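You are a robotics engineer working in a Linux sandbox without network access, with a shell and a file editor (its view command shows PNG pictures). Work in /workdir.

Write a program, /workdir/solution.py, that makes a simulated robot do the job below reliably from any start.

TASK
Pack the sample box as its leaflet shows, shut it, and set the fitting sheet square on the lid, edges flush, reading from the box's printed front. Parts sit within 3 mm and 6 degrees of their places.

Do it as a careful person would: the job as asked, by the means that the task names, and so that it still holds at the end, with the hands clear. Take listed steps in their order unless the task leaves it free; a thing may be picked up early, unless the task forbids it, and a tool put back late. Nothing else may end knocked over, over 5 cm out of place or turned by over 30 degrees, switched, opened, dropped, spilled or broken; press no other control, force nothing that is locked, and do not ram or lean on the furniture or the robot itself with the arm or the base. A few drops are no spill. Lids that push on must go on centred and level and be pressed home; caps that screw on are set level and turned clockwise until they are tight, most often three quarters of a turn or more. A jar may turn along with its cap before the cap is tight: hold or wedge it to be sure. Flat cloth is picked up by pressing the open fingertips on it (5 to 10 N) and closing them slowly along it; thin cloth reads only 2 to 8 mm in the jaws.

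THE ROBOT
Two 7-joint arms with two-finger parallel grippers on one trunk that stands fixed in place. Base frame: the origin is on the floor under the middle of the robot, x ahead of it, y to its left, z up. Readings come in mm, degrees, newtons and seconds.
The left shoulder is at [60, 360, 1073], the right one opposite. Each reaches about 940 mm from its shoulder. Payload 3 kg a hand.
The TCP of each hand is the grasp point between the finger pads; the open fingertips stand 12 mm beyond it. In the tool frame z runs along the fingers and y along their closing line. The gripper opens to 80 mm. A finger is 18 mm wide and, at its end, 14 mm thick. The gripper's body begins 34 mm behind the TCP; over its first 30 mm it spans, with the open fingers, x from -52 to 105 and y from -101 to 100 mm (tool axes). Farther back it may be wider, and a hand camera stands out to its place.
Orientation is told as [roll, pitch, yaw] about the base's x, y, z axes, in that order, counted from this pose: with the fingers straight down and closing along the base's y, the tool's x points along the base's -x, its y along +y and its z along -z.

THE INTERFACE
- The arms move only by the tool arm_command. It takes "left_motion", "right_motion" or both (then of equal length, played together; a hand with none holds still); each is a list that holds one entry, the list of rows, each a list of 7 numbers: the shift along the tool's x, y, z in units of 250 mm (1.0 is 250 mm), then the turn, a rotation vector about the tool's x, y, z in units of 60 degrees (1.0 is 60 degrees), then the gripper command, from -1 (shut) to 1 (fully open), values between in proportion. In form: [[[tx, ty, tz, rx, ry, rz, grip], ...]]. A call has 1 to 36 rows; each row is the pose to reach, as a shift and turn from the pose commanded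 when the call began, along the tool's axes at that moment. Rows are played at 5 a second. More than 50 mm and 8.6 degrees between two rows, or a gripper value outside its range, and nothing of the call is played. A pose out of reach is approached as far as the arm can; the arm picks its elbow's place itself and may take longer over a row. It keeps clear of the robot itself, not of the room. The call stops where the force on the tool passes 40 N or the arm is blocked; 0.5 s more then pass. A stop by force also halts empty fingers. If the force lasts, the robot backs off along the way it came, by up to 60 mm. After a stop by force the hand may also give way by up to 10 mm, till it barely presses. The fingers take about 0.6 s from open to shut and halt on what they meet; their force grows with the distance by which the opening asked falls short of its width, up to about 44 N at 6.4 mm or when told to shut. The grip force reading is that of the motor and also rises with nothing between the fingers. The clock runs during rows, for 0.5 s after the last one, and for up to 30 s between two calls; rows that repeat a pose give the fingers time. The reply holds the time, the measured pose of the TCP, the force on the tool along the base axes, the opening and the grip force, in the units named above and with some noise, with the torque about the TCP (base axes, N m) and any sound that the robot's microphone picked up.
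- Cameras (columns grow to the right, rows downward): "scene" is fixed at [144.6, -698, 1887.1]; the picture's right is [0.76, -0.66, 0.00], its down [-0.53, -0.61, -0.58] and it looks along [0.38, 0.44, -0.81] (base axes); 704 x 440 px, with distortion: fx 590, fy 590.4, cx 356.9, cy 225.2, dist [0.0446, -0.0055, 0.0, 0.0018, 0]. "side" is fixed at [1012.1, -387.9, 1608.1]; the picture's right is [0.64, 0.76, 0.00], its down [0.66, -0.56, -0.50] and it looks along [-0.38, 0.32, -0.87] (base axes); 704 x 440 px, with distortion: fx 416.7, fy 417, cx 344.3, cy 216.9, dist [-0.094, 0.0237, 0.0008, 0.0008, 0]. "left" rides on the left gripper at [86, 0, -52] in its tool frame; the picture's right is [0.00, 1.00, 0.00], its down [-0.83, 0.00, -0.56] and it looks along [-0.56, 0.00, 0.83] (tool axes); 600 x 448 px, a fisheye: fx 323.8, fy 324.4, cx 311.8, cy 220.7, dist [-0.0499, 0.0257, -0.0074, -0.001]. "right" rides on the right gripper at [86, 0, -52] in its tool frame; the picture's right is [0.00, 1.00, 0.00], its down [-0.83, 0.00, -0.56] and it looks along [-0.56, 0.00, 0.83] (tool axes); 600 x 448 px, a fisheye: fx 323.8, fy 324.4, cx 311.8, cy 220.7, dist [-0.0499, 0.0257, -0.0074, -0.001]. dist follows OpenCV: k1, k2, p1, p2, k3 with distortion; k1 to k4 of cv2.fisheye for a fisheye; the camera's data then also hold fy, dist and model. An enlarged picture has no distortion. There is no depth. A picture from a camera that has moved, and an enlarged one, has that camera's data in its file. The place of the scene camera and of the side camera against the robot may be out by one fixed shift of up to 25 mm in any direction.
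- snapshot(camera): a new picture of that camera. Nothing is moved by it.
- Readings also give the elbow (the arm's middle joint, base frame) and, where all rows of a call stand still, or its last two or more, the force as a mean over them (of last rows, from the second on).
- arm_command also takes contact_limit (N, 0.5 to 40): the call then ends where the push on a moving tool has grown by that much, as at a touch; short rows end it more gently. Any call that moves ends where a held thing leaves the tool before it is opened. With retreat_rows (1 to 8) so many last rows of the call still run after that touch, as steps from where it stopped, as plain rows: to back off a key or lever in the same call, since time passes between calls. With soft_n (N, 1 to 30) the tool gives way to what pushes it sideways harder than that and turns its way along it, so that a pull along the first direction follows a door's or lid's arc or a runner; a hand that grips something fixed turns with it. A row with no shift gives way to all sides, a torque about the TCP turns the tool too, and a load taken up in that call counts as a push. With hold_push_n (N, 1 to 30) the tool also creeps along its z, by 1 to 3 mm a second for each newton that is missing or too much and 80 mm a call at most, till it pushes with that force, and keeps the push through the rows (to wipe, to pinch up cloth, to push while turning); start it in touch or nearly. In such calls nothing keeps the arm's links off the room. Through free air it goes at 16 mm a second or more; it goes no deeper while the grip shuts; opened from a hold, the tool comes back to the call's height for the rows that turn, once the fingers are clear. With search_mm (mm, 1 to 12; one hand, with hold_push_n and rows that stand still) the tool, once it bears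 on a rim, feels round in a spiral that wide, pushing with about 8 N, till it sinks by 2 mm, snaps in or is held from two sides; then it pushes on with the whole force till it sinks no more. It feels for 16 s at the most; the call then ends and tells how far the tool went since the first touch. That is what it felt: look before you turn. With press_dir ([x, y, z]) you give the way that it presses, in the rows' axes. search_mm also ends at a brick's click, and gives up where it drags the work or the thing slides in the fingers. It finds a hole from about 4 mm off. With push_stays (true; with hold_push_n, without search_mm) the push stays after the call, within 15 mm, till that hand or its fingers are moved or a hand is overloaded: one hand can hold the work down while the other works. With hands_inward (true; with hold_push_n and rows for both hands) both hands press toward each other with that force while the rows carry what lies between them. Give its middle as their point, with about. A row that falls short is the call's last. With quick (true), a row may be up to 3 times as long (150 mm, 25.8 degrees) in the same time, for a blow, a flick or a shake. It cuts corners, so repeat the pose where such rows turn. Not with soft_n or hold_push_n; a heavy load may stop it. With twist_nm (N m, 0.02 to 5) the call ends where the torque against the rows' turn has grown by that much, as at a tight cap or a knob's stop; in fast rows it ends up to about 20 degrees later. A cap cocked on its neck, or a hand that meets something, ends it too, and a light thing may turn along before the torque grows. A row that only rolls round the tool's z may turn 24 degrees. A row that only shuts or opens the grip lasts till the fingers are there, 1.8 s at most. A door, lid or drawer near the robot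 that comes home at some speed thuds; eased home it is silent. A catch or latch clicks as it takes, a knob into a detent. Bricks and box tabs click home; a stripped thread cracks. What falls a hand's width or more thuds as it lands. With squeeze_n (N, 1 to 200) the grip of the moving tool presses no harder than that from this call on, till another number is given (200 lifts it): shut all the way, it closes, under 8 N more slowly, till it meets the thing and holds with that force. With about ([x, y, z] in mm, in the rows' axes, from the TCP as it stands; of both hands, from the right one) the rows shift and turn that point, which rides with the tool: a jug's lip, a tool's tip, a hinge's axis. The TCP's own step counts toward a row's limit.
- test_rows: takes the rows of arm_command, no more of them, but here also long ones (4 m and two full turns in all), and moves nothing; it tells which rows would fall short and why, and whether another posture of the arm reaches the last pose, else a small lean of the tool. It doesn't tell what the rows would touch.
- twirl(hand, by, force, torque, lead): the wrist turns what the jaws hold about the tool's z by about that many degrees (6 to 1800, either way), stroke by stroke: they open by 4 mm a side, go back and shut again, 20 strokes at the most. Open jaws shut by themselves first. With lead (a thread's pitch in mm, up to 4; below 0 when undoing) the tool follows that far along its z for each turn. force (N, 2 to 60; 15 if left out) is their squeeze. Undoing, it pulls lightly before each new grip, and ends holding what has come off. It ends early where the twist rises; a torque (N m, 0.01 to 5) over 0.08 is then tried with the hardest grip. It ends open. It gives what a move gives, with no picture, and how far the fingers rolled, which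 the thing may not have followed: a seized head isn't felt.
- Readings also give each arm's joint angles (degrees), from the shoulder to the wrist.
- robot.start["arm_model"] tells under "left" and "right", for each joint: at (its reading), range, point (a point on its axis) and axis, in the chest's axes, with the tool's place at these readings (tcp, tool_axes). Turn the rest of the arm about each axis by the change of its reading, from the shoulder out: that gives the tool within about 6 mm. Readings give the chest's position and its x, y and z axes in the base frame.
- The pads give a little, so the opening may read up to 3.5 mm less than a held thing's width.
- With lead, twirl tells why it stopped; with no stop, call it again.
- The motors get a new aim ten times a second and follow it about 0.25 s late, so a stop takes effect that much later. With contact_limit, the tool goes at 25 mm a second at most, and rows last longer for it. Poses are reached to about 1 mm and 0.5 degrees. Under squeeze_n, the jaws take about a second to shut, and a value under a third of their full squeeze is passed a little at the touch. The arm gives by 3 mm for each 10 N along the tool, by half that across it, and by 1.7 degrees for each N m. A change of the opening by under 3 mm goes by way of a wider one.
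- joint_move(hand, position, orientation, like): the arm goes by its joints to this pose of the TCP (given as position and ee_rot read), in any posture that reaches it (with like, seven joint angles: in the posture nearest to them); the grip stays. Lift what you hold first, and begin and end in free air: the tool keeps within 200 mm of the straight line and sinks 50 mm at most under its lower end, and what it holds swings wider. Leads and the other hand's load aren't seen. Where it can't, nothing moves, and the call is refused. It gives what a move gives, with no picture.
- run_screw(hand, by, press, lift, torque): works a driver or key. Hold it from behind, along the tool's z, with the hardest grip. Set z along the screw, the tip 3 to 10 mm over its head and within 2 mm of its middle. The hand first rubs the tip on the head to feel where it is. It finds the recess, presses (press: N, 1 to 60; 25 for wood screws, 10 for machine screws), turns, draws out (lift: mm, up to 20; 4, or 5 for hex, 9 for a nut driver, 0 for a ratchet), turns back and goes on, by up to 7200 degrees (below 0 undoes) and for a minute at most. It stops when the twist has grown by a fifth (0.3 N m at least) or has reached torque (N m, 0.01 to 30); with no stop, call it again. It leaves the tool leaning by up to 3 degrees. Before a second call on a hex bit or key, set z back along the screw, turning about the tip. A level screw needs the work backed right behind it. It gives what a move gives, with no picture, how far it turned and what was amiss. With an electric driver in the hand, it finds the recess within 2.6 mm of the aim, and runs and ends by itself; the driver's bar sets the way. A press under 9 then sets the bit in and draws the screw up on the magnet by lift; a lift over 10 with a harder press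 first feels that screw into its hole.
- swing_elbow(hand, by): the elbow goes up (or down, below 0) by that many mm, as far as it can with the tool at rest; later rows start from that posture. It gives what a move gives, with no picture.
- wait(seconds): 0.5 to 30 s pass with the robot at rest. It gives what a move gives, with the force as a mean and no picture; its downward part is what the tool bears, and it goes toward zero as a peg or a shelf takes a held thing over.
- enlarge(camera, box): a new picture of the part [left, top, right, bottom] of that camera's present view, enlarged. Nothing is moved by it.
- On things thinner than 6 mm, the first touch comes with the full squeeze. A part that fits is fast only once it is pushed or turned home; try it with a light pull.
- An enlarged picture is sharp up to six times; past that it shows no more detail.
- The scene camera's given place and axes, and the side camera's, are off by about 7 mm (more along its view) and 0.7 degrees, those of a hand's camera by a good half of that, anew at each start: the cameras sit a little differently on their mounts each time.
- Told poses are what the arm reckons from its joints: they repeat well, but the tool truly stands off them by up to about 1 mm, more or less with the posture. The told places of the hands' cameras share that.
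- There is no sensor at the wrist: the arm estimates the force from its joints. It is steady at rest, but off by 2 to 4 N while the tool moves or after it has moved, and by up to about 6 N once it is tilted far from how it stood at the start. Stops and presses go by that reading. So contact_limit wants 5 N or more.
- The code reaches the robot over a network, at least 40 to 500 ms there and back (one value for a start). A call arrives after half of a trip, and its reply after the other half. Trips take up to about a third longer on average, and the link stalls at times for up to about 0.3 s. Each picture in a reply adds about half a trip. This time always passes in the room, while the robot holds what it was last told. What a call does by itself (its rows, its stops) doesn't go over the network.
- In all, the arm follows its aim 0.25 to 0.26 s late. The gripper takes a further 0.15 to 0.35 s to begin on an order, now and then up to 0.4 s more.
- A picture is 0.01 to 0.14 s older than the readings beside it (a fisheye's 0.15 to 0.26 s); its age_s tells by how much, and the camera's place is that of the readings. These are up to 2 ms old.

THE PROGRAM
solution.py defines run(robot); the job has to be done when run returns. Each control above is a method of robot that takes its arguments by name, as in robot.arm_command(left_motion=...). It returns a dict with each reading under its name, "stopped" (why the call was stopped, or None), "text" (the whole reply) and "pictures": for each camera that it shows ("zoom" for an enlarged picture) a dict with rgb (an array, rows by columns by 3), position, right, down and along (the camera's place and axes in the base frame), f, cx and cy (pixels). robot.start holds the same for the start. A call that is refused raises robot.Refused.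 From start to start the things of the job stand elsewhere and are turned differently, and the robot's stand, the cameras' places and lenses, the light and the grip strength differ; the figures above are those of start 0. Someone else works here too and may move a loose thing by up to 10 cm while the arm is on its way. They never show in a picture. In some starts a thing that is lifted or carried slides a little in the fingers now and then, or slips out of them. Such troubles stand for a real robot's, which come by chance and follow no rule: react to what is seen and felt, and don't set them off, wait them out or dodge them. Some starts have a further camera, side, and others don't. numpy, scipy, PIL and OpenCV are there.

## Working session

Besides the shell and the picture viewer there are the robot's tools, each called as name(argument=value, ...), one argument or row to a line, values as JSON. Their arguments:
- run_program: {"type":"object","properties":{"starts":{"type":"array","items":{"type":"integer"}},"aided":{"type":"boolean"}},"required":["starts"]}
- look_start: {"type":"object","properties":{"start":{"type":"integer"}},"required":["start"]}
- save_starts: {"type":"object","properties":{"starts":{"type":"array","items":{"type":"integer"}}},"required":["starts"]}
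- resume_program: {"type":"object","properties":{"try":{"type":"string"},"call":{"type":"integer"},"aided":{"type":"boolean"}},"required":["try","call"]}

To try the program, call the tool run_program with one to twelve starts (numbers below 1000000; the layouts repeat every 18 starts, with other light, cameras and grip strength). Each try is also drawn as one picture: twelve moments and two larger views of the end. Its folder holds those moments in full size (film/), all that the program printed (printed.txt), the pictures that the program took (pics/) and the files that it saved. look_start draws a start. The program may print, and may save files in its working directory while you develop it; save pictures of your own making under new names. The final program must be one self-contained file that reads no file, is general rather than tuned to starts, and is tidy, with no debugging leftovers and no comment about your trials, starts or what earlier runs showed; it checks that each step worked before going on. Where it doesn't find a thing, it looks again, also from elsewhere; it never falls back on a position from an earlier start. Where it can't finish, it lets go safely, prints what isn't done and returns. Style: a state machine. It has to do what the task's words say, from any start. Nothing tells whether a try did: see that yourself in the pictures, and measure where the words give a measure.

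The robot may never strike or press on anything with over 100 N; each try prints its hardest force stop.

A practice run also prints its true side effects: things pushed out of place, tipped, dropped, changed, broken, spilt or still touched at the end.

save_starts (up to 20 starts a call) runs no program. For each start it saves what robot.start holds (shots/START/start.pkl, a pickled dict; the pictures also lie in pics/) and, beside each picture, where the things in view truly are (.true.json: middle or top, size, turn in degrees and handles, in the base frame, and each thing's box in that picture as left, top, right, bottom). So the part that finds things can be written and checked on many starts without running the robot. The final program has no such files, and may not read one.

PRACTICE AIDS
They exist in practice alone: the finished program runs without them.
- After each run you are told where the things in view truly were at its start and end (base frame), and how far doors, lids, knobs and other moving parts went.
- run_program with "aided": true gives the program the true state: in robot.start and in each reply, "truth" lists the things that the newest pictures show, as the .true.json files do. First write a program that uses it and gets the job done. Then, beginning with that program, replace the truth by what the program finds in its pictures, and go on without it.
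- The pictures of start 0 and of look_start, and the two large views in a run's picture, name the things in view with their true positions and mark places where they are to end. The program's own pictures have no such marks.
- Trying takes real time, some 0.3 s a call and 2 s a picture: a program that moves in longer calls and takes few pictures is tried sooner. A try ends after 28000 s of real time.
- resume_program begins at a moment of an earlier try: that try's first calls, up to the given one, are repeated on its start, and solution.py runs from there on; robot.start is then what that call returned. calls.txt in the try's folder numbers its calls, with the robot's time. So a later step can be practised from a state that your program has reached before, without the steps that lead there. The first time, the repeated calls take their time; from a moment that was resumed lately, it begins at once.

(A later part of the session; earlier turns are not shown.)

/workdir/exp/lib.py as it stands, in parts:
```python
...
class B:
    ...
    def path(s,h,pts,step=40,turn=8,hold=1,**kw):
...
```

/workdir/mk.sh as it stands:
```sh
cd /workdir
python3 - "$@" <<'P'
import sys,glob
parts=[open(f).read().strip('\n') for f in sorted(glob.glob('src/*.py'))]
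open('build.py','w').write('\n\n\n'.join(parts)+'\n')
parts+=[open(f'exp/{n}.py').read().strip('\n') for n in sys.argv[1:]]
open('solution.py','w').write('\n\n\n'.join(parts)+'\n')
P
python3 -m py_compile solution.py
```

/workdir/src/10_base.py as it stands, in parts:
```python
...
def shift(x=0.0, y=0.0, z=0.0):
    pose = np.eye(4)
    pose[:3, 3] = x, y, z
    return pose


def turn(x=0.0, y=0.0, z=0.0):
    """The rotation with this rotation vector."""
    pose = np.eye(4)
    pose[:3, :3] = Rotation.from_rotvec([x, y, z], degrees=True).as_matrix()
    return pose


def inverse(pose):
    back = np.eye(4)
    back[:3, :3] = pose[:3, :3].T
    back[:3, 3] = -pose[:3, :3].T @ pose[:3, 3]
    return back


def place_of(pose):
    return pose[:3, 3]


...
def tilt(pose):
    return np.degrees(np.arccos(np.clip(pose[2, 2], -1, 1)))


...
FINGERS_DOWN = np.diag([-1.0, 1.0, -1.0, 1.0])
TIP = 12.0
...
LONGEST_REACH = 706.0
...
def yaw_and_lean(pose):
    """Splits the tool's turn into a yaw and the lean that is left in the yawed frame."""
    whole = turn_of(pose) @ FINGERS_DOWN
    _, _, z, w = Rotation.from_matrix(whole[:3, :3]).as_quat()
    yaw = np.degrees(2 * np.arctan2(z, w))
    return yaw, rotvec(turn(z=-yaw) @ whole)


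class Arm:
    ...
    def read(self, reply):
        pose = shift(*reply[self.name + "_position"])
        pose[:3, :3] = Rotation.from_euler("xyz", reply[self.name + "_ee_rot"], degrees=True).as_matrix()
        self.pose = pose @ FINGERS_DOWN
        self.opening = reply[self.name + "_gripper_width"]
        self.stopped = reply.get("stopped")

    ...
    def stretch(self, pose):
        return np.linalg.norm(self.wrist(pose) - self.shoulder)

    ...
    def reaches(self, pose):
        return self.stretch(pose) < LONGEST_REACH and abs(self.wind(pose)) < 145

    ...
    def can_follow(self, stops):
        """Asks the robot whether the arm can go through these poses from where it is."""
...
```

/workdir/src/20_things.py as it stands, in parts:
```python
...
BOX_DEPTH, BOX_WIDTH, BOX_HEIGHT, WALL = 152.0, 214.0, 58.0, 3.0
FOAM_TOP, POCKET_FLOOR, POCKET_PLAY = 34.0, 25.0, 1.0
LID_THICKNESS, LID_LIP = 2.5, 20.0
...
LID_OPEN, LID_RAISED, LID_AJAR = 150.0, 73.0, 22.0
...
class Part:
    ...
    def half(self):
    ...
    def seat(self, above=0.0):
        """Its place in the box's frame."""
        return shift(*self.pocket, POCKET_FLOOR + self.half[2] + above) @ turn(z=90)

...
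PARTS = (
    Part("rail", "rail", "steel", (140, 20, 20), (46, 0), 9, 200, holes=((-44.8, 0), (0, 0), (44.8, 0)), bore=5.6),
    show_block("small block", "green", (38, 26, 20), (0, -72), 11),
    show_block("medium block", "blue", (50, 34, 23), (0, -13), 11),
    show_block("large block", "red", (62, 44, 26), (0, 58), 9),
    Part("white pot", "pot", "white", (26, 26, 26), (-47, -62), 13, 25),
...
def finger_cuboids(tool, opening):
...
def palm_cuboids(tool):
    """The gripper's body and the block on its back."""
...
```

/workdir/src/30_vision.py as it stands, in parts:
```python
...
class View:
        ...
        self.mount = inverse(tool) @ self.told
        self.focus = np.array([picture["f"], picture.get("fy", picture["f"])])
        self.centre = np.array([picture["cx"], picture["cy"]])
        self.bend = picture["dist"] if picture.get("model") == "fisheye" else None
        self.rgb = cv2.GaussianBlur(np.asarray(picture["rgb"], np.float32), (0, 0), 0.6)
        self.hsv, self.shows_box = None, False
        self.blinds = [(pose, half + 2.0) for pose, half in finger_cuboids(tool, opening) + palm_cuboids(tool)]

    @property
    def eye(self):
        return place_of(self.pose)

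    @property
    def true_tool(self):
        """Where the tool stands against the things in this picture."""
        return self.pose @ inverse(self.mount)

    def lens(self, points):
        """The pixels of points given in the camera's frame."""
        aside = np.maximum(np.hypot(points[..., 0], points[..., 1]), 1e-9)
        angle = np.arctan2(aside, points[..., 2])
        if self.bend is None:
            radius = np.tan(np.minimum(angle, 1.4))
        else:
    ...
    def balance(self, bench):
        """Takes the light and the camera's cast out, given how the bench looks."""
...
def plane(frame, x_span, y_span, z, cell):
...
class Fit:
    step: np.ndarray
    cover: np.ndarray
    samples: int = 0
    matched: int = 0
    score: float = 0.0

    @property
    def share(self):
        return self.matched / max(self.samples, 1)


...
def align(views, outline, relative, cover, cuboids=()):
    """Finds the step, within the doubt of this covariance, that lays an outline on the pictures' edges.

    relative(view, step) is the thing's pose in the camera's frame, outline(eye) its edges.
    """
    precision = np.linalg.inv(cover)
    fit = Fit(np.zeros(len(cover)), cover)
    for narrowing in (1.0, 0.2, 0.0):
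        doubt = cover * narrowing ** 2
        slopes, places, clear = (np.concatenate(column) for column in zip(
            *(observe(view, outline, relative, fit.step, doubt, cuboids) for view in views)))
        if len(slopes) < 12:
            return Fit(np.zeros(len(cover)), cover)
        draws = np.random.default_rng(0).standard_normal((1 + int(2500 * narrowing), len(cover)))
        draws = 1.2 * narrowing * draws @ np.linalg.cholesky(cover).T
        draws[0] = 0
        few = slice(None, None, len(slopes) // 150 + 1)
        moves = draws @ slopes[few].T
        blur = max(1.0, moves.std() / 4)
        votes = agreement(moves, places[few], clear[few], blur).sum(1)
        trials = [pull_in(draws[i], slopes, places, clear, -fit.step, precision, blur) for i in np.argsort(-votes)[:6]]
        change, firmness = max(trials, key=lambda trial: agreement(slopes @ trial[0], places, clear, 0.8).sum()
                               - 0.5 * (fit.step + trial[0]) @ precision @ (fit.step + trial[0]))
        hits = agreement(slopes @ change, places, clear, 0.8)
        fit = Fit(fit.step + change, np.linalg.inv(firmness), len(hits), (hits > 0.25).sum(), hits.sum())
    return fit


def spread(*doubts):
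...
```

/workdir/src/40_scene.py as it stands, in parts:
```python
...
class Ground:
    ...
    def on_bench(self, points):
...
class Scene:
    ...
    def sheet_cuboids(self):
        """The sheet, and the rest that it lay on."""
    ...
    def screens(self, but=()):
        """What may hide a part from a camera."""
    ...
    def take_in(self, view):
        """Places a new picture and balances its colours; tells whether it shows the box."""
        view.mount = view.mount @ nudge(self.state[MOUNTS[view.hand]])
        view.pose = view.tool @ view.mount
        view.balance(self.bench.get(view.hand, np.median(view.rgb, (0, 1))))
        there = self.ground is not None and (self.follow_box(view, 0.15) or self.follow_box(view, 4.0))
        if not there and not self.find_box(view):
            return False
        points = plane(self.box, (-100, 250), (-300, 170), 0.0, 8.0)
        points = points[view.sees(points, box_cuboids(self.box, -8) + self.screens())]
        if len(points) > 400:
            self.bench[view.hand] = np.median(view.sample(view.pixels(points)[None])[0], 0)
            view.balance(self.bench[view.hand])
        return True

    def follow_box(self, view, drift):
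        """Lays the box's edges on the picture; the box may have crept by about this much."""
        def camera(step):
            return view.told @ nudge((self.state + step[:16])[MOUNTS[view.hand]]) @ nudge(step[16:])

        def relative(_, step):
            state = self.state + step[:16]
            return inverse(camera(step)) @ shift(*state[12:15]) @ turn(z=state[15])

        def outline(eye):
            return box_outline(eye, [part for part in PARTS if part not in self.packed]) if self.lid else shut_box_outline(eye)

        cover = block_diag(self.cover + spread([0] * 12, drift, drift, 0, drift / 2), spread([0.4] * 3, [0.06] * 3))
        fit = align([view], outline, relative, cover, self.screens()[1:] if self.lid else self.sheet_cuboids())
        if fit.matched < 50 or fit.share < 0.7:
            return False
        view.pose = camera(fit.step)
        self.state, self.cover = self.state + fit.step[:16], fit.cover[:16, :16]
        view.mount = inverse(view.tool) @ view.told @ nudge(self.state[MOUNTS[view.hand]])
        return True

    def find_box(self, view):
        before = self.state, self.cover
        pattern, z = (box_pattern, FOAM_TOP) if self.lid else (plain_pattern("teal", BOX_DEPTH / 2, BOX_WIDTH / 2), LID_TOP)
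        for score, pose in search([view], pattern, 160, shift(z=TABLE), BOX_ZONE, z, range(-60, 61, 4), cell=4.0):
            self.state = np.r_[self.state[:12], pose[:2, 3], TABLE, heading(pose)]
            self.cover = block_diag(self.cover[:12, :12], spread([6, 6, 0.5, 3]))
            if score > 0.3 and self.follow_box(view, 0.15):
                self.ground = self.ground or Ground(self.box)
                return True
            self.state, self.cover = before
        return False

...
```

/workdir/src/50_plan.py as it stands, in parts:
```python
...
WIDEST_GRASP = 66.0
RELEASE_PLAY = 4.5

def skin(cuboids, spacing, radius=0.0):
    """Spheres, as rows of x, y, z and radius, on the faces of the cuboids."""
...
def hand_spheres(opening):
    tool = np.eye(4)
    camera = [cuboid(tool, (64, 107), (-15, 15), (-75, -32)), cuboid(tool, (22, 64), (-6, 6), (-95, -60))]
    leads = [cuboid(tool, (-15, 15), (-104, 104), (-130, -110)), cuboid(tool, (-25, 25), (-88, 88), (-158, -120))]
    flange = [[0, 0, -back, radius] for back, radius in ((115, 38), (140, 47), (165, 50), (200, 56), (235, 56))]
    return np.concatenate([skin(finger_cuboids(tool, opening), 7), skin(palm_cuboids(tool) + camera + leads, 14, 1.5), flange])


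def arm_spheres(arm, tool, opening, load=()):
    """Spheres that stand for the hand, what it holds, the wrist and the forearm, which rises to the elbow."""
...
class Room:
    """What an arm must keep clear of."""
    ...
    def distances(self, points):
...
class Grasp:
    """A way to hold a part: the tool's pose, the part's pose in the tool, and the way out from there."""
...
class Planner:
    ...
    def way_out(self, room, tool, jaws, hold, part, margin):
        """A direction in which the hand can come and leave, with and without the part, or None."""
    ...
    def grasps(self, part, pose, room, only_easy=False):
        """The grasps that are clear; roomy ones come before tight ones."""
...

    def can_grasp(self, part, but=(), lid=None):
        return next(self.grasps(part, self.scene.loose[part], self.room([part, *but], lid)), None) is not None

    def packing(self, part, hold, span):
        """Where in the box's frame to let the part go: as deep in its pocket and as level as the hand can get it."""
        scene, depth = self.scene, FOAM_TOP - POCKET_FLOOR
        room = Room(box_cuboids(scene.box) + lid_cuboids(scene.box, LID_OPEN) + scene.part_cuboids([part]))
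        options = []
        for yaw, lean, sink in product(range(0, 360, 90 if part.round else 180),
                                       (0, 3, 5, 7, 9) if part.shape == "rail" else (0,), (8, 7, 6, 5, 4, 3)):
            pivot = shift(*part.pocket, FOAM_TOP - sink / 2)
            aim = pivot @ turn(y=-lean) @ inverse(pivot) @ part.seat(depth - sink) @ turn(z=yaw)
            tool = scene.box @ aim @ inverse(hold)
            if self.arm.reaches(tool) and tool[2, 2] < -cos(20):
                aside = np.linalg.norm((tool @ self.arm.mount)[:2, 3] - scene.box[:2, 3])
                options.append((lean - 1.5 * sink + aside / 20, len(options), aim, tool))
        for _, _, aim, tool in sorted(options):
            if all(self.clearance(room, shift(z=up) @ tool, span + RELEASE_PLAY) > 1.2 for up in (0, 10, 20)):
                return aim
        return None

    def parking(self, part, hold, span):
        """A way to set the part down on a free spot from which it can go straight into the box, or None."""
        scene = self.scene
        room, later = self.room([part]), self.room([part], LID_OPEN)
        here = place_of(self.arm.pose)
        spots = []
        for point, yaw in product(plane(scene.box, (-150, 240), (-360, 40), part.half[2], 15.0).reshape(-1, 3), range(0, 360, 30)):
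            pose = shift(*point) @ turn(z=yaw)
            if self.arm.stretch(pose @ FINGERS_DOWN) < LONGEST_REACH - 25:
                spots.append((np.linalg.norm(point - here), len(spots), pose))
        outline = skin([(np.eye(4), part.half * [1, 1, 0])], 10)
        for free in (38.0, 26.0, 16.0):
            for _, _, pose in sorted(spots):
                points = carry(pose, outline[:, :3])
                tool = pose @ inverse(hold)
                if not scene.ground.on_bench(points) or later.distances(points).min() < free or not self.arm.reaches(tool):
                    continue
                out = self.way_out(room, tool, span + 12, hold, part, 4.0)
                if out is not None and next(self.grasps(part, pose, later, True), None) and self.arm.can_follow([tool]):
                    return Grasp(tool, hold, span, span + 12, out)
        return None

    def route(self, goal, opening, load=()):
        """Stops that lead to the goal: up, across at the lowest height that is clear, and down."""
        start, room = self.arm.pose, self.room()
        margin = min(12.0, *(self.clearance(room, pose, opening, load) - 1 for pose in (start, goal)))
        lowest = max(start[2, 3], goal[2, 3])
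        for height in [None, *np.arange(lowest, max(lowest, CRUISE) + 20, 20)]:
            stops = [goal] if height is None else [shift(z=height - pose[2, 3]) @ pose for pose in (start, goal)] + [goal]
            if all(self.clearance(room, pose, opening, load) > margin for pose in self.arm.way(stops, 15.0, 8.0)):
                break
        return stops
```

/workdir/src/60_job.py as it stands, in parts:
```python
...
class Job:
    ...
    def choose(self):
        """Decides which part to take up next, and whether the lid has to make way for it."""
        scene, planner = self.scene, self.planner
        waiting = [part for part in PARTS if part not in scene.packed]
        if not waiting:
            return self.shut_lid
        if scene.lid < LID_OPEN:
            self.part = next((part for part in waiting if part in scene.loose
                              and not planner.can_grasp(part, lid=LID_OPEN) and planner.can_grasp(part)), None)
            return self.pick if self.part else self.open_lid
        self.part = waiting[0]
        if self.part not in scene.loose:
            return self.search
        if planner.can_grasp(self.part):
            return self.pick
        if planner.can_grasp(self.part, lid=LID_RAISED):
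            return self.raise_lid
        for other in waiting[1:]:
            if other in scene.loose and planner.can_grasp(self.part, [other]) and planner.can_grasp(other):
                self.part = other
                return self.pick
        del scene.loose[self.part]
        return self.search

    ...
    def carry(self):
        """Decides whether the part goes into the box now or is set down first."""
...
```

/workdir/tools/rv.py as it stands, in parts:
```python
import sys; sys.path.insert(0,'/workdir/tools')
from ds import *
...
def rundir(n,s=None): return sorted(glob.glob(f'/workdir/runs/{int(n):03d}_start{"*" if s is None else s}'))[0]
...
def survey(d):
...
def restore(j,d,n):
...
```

```bash
cd /workdir && cat > tools/ed.py <<'E'
def sub(f,a,b):
    f='/workdir/src/'+f if '/' not in f else f
    s=open(f).read(); assert s.count(a)==1,(f,a,s.count(a)); open(f,'w').write(s.replace(a,b))
def block(f,start,end,new):
    f='/workdir/src/'+f if '/' not in f else f
    s=open(f).read(); assert s.count(start)==1,(start,s.count(start)); i=s.index(start); k=len(s) if end is None else s.index(end,i+1)
    open(f,'w').write(s[:i]+new+s[k:])
B,TH,V,S,P,J='10_base.py','20_things.py','30_vision.py','40_scene.py','50_plan.py','60_job.py'
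E
cat > /tmp/p.py <<'E'
import sys; sys.path.insert(0,'/workdir/tools')
from ed import *
sub(P,'''    return np.concatenate([skin(finger_cuboids(tool, opening), 7), skin(palm_cuboids(tool) + camera + leads, 14, 1.5), flange])''',
'''    levels = np.arange(TIP, -38, -3.0)
    thickness = np.interp(-levels, (-TIP, 3, 15), (14, 19.6, 27))
    fingers = [[x, side * (opening / 2 + share * thick), z, 0] for z, thick in zip(levels, thickness)
               for side, share, x in product((1, -1), (0, 0.5, 1), (-9.5, 0, 9.5)) if x or share == 1 or z == TIP]
    return np.concatenate([fingers, skin(palm_cuboids(tool) + camera + leads, 14, 1.5), flange])''')
sub(P,'RELEASE_PLAY = 4.5','RELEASE_PLAY = 3.6')
sub(P,'''        scene, depth = self.scene, FOAM_TOP - POCKET_FLOOR
''','''        scene, depth = self.scene, FOAM_TOP - SEAT
''')
sub(P,'(0, 3, 5, 7, 9) if part.shape','(0, 7, 9, 11, 13) if part.shape')
sub(P,'''for up in (0, 10, 20)):''','''for up in (0, 2, 10, 20)):''')
sub(P,'span + RELEASE_PLAY) > 1.2','span + RELEASE_PLAY) > 1.0')
sub(TH,'FOAM_TOP, POCKET_FLOOR, POCKET_PLAY = 34.0, 25.0, 1.0','FOAM_TOP, POCKET_FLOOR, POCKET_PLAY, SEAT = 34.0, 25.0, 1.0, 24.3')
sub(TH,'POCKET_FLOOR + self.half[2] + above','SEAT + self.half[2] + above')
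sub(TH,'(46, 0), 9, 200','(46, 0), 8, 200')
sub(V,'''    score: float = 0.0
''','''    score: float = 0.0
    surprise: float = 0.0
''')
sub(V,'''    @property
    def share(self):
        return self.matched / max(self.samples, 1)
''','''    @property
    def share(self):
        return self.matched / max(self.samples, 1)

    @property
    def merit(self):
        return self.score - self.surprise
''')
sub(V,'''        fit = Fit(fit.step + change, np.linalg.inv(firmness), len(hits), (hits > 0.25).sum(), hits.sum())''',
'''        step = fit.step + change
        fit = Fit(step, np.linalg.inv(firmness), len(hits), (hits > 0.25).sum(), hits.sum(), 0.5 * step @ precision @ step)''')
sub(S,'(self.follow_box(view, 0.15) or self.follow_box(view, 4.0))','self.follow_box(view)')
sub(S,'''    def follow_box(self, view, drift):
        """Lays the box's edges on the picture; the box may have crept by about this much."""''','''    def follow_box(self, view):
        """Lays the box's edges on the picture, allowing for a push that it may have had."""''')
sub(S,'''        cover = block_diag(self.cover + spread([0] * 12, drift, drift, 0, drift / 2), spread([0.4] * 3, [0.06] * 3))
        fit = align([view], outline, relative, cover, self.screens()[1:] if self.lid else self.sheet_cuboids())
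''','''        def fit_within(drift):
            cover = block_diag(self.cover + spread([0] * 12, drift, drift, 0, drift / 2), spread([0.4] * 3, [0.06] * 3))
            return align([view], outline, relative, cover, self.screens()[1:] if self.lid else self.sheet_cuboids())

        still, pushed = fit_within(0.15), fit_within(4.0)
        fit = pushed if pushed.merit > still.merit + 5 else still
''')
sub(S,'self.follow_box(view, 0.15):\n                self.ground','self.follow_box(view):\n                self.ground')
block(P,'    def parking','    def route','''    def parking(self, part, hold, span):
        """A way to set the part down where it hinders no other and can be taken straight into the box, or None."""
        scene = self.scene
        room, later = self.room([part]), self.room([part], LID_OPEN)
        here = place_of(self.arm.pose)
        spots = []
        for point, yaw in product(plane(scene.box, (-195, 240), (-360, 100), part.half[2], 15.0).reshape(-1, 3), range(0, 360, 30)):
            pose = shift(*point) @ turn(z=yaw)
            if self.arm.stretch(pose @ FINGERS_DOWN) < LONGEST_REACH - 25:
                spots.append((np.linalg.norm(point - here), len(spots), pose))
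        outline = skin([(np.eye(4), part.half * [1, 1, 0])], 10)[:, :3]
        wanted = [self.best_grasp(other) for other in PARTS if other in scene.loose]
        reserved = [arm_spheres(self.arm, grasp.tool, grasp.jaws) for grasp in wanted if grasp]
        for free, kept in ((38.0, reserved), (24.0, reserved), (14.0, reserved), (14.0, reserved[:1])):
            for _, _, pose in sorted(spots):
                points, tool = carry(pose, outline), pose @ inverse(hold)
                if not scene.ground.on_bench(points) or later.distances(points).min() < free or not self.arm.reaches(tool):
                    continue
                if any(Room([(pose, part.half + 5)]).distances(spheres[:, :3]).min() < 4 for spheres in kept):
                    continue
                out = self.way_out(room, tool, span + 12, hold, part, 4.0)
                if out is not None and next(self.grasps(part, pose, later, True), None) and self.arm.can_follow([tool]):
                    return Grasp(tool, hold, span, span + 12, out)
        return None

''')
block(P,'    def can_grasp','    def packing','''    def best_grasp(self, part, but=(), lid=None):
        return next(self.grasps(part, self.scene.loose[part], self.room([part, *but], lid)), None)

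''')
s=open('/workdir/src/'+J).read().replace('can_grasp','best_grasp'); open('/workdir/src/'+J,'w').write(s)
E
python3 /tmp/p.py && sh mk.sh dbg && cat > /tmp/t11.py <<'E'
import sys; sys.path.insert(0,'/workdir/tools')
from rv import *
d=rundir(10); j,views=survey(d); sc=j.scene
for p in PARTS:
    g=j.planner.best_grasp(p); aim=g and j.planner.packing(p,g.hold,g.span)
    print(p.name,g and yaw_and_lean(g.tool),None if aim is None else (aim[2,3]-p.half[2],tilt(aim)))
    del sc.loose[p]; sc.packed[p]=p.seat()
for n in ['v044','v050','v054']:
    v,m=restore(j,d,n); v.balance(sc.bench['right'])
    if j.hold is not None: v.blinds.append((v.tool@j.hold,j.part.half+2))
    print(sc.follow_box(v),sc.state[12:])
E
python3 /tmp/t11.py
```

```text
rail (np.float64(131.414906604672), array([0., 0., 0.])) (np.float64(28.86220387585748), np.float64(10.99999999999996))
small block None None
medium block (np.float64(75.16316783108263), array([-0., 12.,  0.])) (np.float64(27.0), np.float64(0.0))
large block (np.float64(89.51110105837257), array([ 0., 12.,  0.])) (np.float64(31.0), np.float64(0.0))
white pot (np.float64(82.46000440065109), array([ 0.,  0., -0.])) (np.float64(26.0), np.float64(0.0))
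orange pack (np.float64(159.93116509566713), array([0., 0., 0.])) (np.float64(26.0), np.float64(0.0))
yellow pot (np.float64(112.4600044337791), array([0., 0., 0.])) (np.float64(26.0), np.float64(0.0))
True [642.36  -8.13 730.27  -7.32]
True [642.89  -8.   730.2   -7.45]
True [646.09  -7.91 730.22  -7.16]
```

```bash
cd /workdir && sed -i 's/(62, 44, 26), (0, 58), 9)/(62, 44, 26), (0, 58), 8)/' src/20_things.py && sh mk.sh dbg
```

```text
(no output)
```

run_program(
  starts=[2,0,8],
  aided=true,
)

```text
start 2: the program ran to its end; ended at 499 s after 404 calls; force stops 0; side effects: none; picture: runs/012_start2/film.png
truly, at the start (base frame, mm): white sample box middle [643.0, -8.0, 759.0], turned -98.0 degrees; sample rail middle [800.0, -215.0, 740.0], turned -48.0 degrees; large show block middle [669.0, -236.0, 743.0], turned -90.0 degrees; medium show block middle [574.0, -249.0, 741.0], turned 75.0 degrees; small show block middle [673.0, -314.0, 740.0], turned -111.0 degrees; yellow grease pot middle [486.0, 23.0, 744.0], turned 130.0 degrees; white cap pot middle [467.0, -138.0, 743.0], turned -177.0 degrees; orange seal pack middle [563.0, -176.0, 742.0], turned -110.0 degrees; fitting sheet middle [708.0, 239.0, 765.0], turned -26.0 degrees; blue camera head middle [572.0, -388.0, 779.0], turned -90.0 degrees; green magnet head middle [634.0, -388.0, 781.0], turned -90.0 degrees; red probe head middle [696.0, -388.0, 775.0], turned -90.0 degrees; dock post middle [645.0, -478.0, 775.0], turned -94.0 degrees; tool block middle [665.0, -388.0, 763.0], turned -90.0 degrees; sample box lid middle [788.0, -28.0, 827.0], turned to 150.0 degrees (shut 0.0, open 150.0); yellow nozzle head middle [758.0, -388.0, 776.0], turned -90.0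 degrees
truly, at the end (base frame, mm): white sample box middle [648.0, -9.0, 759.0], turned -97.0 degrees; sample rail middle [697.0, -15.0, 764.0], turned -97.0 degrees; large show block middle [657.0, 48.0, 767.0], turned -97.0 degrees; medium show block middle [647.0, -22.0, 765.0], turned 82.0 degrees; small show block middle [640.0, -81.0, 764.0], turned -98.0 degrees; yellow grease pot middle [486.0, 23.0, 744.0], turned 130.0 degrees; white cap pot middle [593.0, -63.0, 767.0], turned -86.0 degrees; orange seal pack middle [599.0, -2.0, 770.0], turned 82.0 degrees; fitting sheet middle [708.0, 239.0, 765.0], turned -26.0 degrees; blue camera head middle [572.0, -388.0, 779.0], turned -90.0 degrees; green magnet head middle [634.0, -388.0, 781.0], turned -90.0 degrees; dock post middle [645.0, -478.0, 775.0], turned -94.0 degrees; red probe head middle [696.0, -388.0, 775.0], turned -90.0 degrees; tool block middle [665.0, -388.0, 763.0], turned -90.0 degrees
truly, parts that move: sample box lid turns from 0 (shut) to 150 (open) degrees: 150 at the start, 150 to 150 on the way, 150 at the end
 as was asked; the commanded pose now lies on the row's line, as far along as the tool got
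  #363 short right [7.8  0.34] joints [3.6, 47.5, 32.2, 101.3, -34.6, 41.9, -118.7] F [1.2, 0.0, 1.6] w 48.8
   v364 held w 48.8 d [ 0.08 -0.01 -0.17] [ 0.02 -0.34 -0.  ] in box [ 0.8  -0.36  9.2 ] [   0.53    0.03 -179.74]
#364 t=452 withdraw 
   v366 held w 48.8 d [-0.3   0.04  0.16] [-0.04  0.17 -0.02] in box [ 0.62 -0.38 64.18] [ -0.03  -0.47 179.75]
#366 t=454 pack orange pack
   v368 held w 48.8 d [ 0.2  -0.    0.02] [ 0.03  0.03 -0.04] in box [ 0.58  0.42 48.2 ] [  -0.16   -0.68 -179.69]
   v374 held w 48.8 d [ 0.02 -0.   -0.  ] [ 0.1   0.17 -0.03] in box [ 0.28 -0.73 15.99] [ -0.65   0.56 179.91]
  #379 STOP stopped in row 4 (right hand): the force on the tool changed by as much as was asked; the commanded pose now lies on the row's line, as far along as the tool got
  #379 short right [7.58 0.11] joints [3.8, 47.5, 32.2, 101.0, -34.3, 42.4, -118.5] F [0.4, 1.4, 1.7] w 48.8
   v380 held w 48.8 d [ 0.07 -0.01 -0.16] [ 0.02 -0.41 -0.03] in box [ 1.25 -0.15  9.16] [ -0.41  -0.46 179.95]
#380 t=467 withdraw 
   v382 held w 48.8 d [-0.33  0.    0.16] [-0.1   0.17  0.03] in box [ 0.37  0.45 63.72] [ -0.28  -0.24 179.86]
#382 t=469 pack orange pack
   v384 held w 48.8 d [ 0.28  0.01 -0.09] [-0.12  0.2   0.07] in box [ 0.33 -0.34 47.76] [  0.62   0.48 179.81]
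   v390 held w 48.8 d [ 0.03 -0.05  0.02] [ 0.1   0.05 -0.04] in box [ 0.39 -0.74 16.66] [ -0.64   0.84 179.88]
  #395 STOP stopped in row 4 (right hand): the force on the tool changed by as much as was asked; the commanded pose now lies on the row's line, as far along as the tool got
  #395 short right [7.67 0.13] joints [3.7, 47.4, 32.1, 101.3, -34.4, 42.1, -118.5] F [1.0, 1.3, 0.5] w 48.8
   v396 held w 48.8 d [ 0.05  0.03 -0.1 ] [ 0.05 -0.43 -0.06] in box [ 0.53 -0.07  9.14] [ -0.41  -0.27 179.96]
#396 t=483 withdraw 
   v398 held w 48.8 d [-0.38 -0.02  0.18] [-0.11  0.19  0.03] in box [ 0.11 -0.23 63.52] [ -0.28  -0.02 179.9 ]
#398 t=485 pack orange pack
Stopped: could not get the orange pack into its pocket
  #399 STOP stopped in row 13 (right hand): the force on the tool changed by as much as was asked; the commanded pose now lies on the row's line, as far along as the tool got
  #399 short right [45.48  0.2 ] joints [3.7, 47.4, 32.1, 101.3, -34.4, 42.0, -118.5] F [0.1, 0.8, 1.3] w 48.8
Not done: pack the orange pack, pack the yellow pot, shut the lid, set the sheet on the lid
calls 404 time 499.4 cpu 39

start 0: the program ran to its end; ended at 196 s after 90 calls; force stops 0; side effects: none; picture: runs/012_start0/film.png
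truly, at the start (base frame, mm): white sample box middle [624.0, -48.0, 759.0], turned -92.0 degrees; sample rail middle [833.0, -325.0, 740.0], turned 9.0 degrees; large show block middle [724.0, -248.0, 743.0], turned -82.0 degrees; medium show block middle [773.0, -163.0, 741.0], turned -173.0 degrees; small show block middle [485.0, -372.0, 740.0], turned 119.0 degrees; yellow grease pot middle [659.0, -205.0, 744.0], turned -100.0 degrees; white cap pot middle [721.0, -343.0, 743.0], turned -163.0 degrees; orange seal pack middle [568.0, -279.0, 742.0], turned -103.0 degrees; fitting sheet middle [582.0, 154.0, 765.0], turned 1.0 degrees; blue camera head middle [572.0, -438.0, 779.0], turned -90.0 degrees; sheet rest middle [582.0, 154.0, 747.0], turned -83.0 degrees; green magnet head middle [634.0, -438.0, 781.0], turned -90.0 degrees; sample box lid middle [770.0, -53.0, 827.0], turned to 150.0 degrees (shut 0.0, open 150.0); tool block middle [665.0, -438.0, 763.0], turned -90.0 degrees; red probe head middle [696.0, -438.0, 775.0], turned -90.0 degrees; dock post middle [645.0, -528.0, 775.0], turned -94.0 degrees
truly, at the end (base frame, mm): white sample box middle [626.0, -47.0, 759.0], turned -92.0 degrees; sample rail middle [669.0, -49.0, 764.0], turned 88.0 degrees; large show block middle [724.0, -248.0, 743.0], turned -82.0 degrees; medium show block middle [773.0, -163.0, 741.0], turned -173.0 degrees; small show block middle [485.0, -372.0, 740.0], turned 119.0 degrees; yellow grease pot middle [659.0, -205.0, 744.0], turned -100.0 degrees; white cap pot middle [721.0, -343.0, 743.0], turned -163.0 degrees; orange seal pack middle [568.0, -279.0, 742.0], turned -103.0 degrees; fitting sheet middle [582.0, 154.0, 765.0], turned 1.0 degrees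; blue camera head middle [572.0, -438.0, 779.0], turned -90.0 degrees; green magnet head middle [634.0, -438.0, 781.0], turned -90.0 degrees; red probe head middle [696.0, -438.0, 775.0], turned -90.0 degrees; dock post middle [645.0, -528.0, 775.0], turned -94.0 degrees; tool block middle [665.0, -438.0, 763.0], turned -90.0 degrees
truly, parts that move: sample box lid turns from 0 (shut) to 150 (open) degrees: 150 at the start, 150 to 150 on the way, 150 at the end
#0 t=0 survey 
   v011 no box
   v024 sheet [-200.84  -49.89  -25.65] [ 0.    0.   92.95]
   find rail [ 218. -270.   10.] v024
   find small block [-128. -330.   10.] v024
   find medium block [ 152. -110.   11.] v024
   find large block [ 106. -196.   13.] v024
   find white pot [ 107. -292.   13.] v024
   find orange pack [ -49. -233.   12.] v024
   find yellow pot [  39. -156.   13.] v024
#25 t=49 pick rail
  #27 short right [288.97   0.12] joints [-3.7, 57.6, 22.0, 26.6, -18.5, 97.4, -2.5] F [-0.8, 2.6, 0.2] w 36.0
#27 t=63 pick rail
   v030 no box
#30 t=67 close_on  8 [-0. -0. -0.] jaws 36.0 out [0. 0. 1.]
   v038 no box
   v038 held w 19.8 d [0.38 0.03 0.26] [-0.01 -0.31  0.1 ] 
#38 t=78 pack rail
   v040 held w 19.8 d [-0.27 -0.25  0.02] [ 0.02  0.05 -0.08] in box [-0.14  0.23 48.95] [-10.69  -0.21  -0.12]
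   v046 held w 19.8 d [ 0.04 -0.09 -0.06] [0.01 0.05 0.  ] in box [-1.25  1.53 16.27] [-11.01   0.23   0.02]
   v052 held w 19.8 d [-0.01  0.02 -0.04] [-0.    0.2  -0.02] in box [0.16 2.21 2.76] [-11.25   0.09  -0.53]
   v056 pocket False [-0.11  2.73  0.02] [-1.16 -0.12 -0.07]
   v059 pocket False [-0.2   2.78 -0.06] [-1.95  0.62 -0.07]
#59 t=111 search rail
   find rail False v061
   find rail False v063
   v065 no box
   find rail [252. -53.  10.] v065
#65 t=130 search rail
   find rail False v067
   find rail False v069
   v071 no box
   find rail [252. -53.  10.] v071
#71 t=145 search rail
   find rail False v073
   find rail False v075
   v077 no box
   find rail [252. -53.  10.] v077
#77 t=160 search rail
   find rail False v079
   find rail False v081
   v083 no box
   find rail [252. -53.  10.] v083
#83 t=174 search rail
   find rail False v085
   find rail False v087
   v089 no box
   find rail [252. -53.  10.] v089
#89 t=189 search rail
Stopped: could not find the rail where a hand can take it
Not done: pack the rail, pack the small block, pack the medium block, pack the large block, pack the white pot, pack the orange pack, pack the yellow pot, shut the lid, set the sheet on the lid
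calls 90 time 195.8 cpu 35

start 8: the program ran to its end; ended at 341 s after 156 calls; force stops 2, the hardest at 47 N; side effects: none; picture: runs/012_start8/film.png
truly, at the start (base frame, mm): white sample box middle [621.0, -32.0, 759.0], turned -83.0 degrees; sample rail middle [794.0, -274.0, 740.0], turned 100.0 degrees; large show block middle [716.0, -212.0, 743.0], turned -67.0 degrees; medium show block middle [510.0, -344.0, 741.0], turned 4.0 degrees; small show block middle [621.0, -208.0, 740.0], turned 87.0 degrees; yellow grease pot middle [496.0, -194.0, 744.0], turned -152.0 degrees; white cap pot middle [637.0, -328.0, 743.0], turned 80.0 degrees; orange seal pack middle [569.0, -259.0, 742.0], turned 96.0 degrees; fitting sheet middle [659.0, 192.0, 765.0], turned 5.0 degrees; sheet rest middle [659.0, 192.0, 747.0], turned -79.0 degrees; sample box lid middle [766.0, -13.0, 827.0], turned to 150.0 degrees (shut 0.0, open 150.0); green magnet head middle [634.0, -438.0, 781.0], turned -90.0 degrees; blue camera head middle [572.0, -438.0, 779.0], turned -90.0 degrees; red probe head middle [696.0, -438.0, 775.0], turned -90.0 degrees; tool block middle [665.0, -438.0, 763.0], turned -90.0 degrees; yellow nozzle head middle [758.0, -438.0, 776.0], turned -90.0 degrees
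truly, at the end (base frame, mm): white sample box middle [623.0, -32.0, 759.0], turned -82.0 degrees; sample rail middle [666.0, -26.0, 764.0], turned 97.0 degrees; large show block middle [716.0, -212.0, 743.0], turned -67.0 degrees; medium show block middle [510.0, -344.0, 741.0], turned 4.0 degrees; small show block middle [621.0, -208.0, 740.0], turned 87.0 degrees; yellow grease pot middle [496.0, -194.0, 744.0], turned -152.0 degrees; white cap pot middle [637.0, -328.0, 743.0], turned 80.0 degrees; orange seal pack middle [569.0, -259.0, 742.0], turned 96.0 degrees; fitting sheet middle [659.0, 192.0, 765.0], turned 5.0 degrees; blue camera head middle [572.0, -438.0, 779.0], turned -90.0 degrees; green magnet head middle [634.0, -438.0, 781.0], turned -90.0 degrees; red probe head middle [696.0, -438.0, 775.0], turned -90.0 degrees; dock post middle [645.0, -528.0, 775.0], turned -94.0 degrees; tool block middle [665.0, -438.0, 763.0], turned -90.0 degrees
truly, parts that move: sample box lid turns from 0 (shut) to 150 (open) degrees: 150 at the start, 68.1 to 150 on the way, 150 at the end
1 2.51 0.36] [-1.65 -0.28 -0.1 ]
   v076 pocket False [0.52 2.26 0.38] [-4.83  0.03 -0.15]
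#76 t=122 search rail
   find rail False v078
   find rail False v080
   v082 no box
   find rail False v082
   find rail False v084
   find rail False v086
   find rail False v086
#86 t=151 raise_lid 
  #87 short left [135.89   5.54] joints [-0.4, 18.6, 30.8, 101.9, -1.3, 73.7, 36.2] F [-0.3, -0.8, -0.9] w 80.0
  #89 STOP stopped in row 3 (right hand): the force on the tool passed its limit at 40 N (the readings are from after the stop); the commanded pose is now the measured one
  #89 short right [368.68  18.06] joints [5.6, 24.7, 22.4, 92.7, -3.3, 80.9, 24.1] F [0.1, -0.4, -0.9] w 79.7
  #90 STOP stopped in row 6 (left hand): the force on the tool passed its limit at 47 N (the readings are from after the stop) (hand on the other arm); the commanded pose is now the measured one
  #90 short left [294.5  128.22] joints [-1.0, 22.0, 34.3, 97.1, -3.6, 78.7, 41.7] F [-0.4, -0.1, -0.3] w 49.9
  #91 STOP stopped in row 2 (left hand): the force on the tool changed by as much as was asked; the commanded pose now lies on the row's line, as far along as the tool got
  #91 short left [286.13 128.55] joints [-29.0, 76.7, 99.6, 90.7, -60.4, 107.1, 74.3] F [-1.9, 2.1, -0.4] w 49.9
  #95 short right [17.29  3.85] joints [-0.3, 44.5, 28.4, 67.3, -29.2, 77.1, -75.3] F [-0.4, -0.3, 0.5] w 79.7
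   v096 lid 150.2 150.0
#96 t=175 raise_lid 
  #97 short left [44.3   1.95] joints [-15.4, 65.9, 82.1, 75.7, -48.9, 96.2, 66.2] F [1.5, -0.5, -0.4] w 80.0
   v109 lid None 74.3
   v111 lid 69.2 74.3
   v115 no box
   find rail False v115
#115 t=225 open_lid 
   v117 lid None 74.3
   v119 lid 69.1 74.3
   v131 lid 150.5 150.0
#131 t=266 search rail
   find rail False v133
   find rail False v135
   v137 no box
   find rail [ 259. -332.   10.] v137
#137 t=277 search rail
   find rail False v139
   find rail False v141
   v143 no box
   find rail False v143
   find rail [ 263. -334.   10.] v145
#145 t=294 search rail
   find rail False v147
   find rail False v149
   v151 no box
   find rail [ 259. -332.   10.] v151
#151 t=308 search rail
   find rail False v153
   find rail [   5. -110.   10.] v155
#155 t=318 search rail
Stopped: could not find the rail where a hand can take it
Not done: pack the rail, pack the small block, pack the medium block, pack the large block, pack the white pot, pack the orange pack, pack the yellow pot, shut the lid, set the sheet on the lid
calls 156 time 340.5 cpu 63
```

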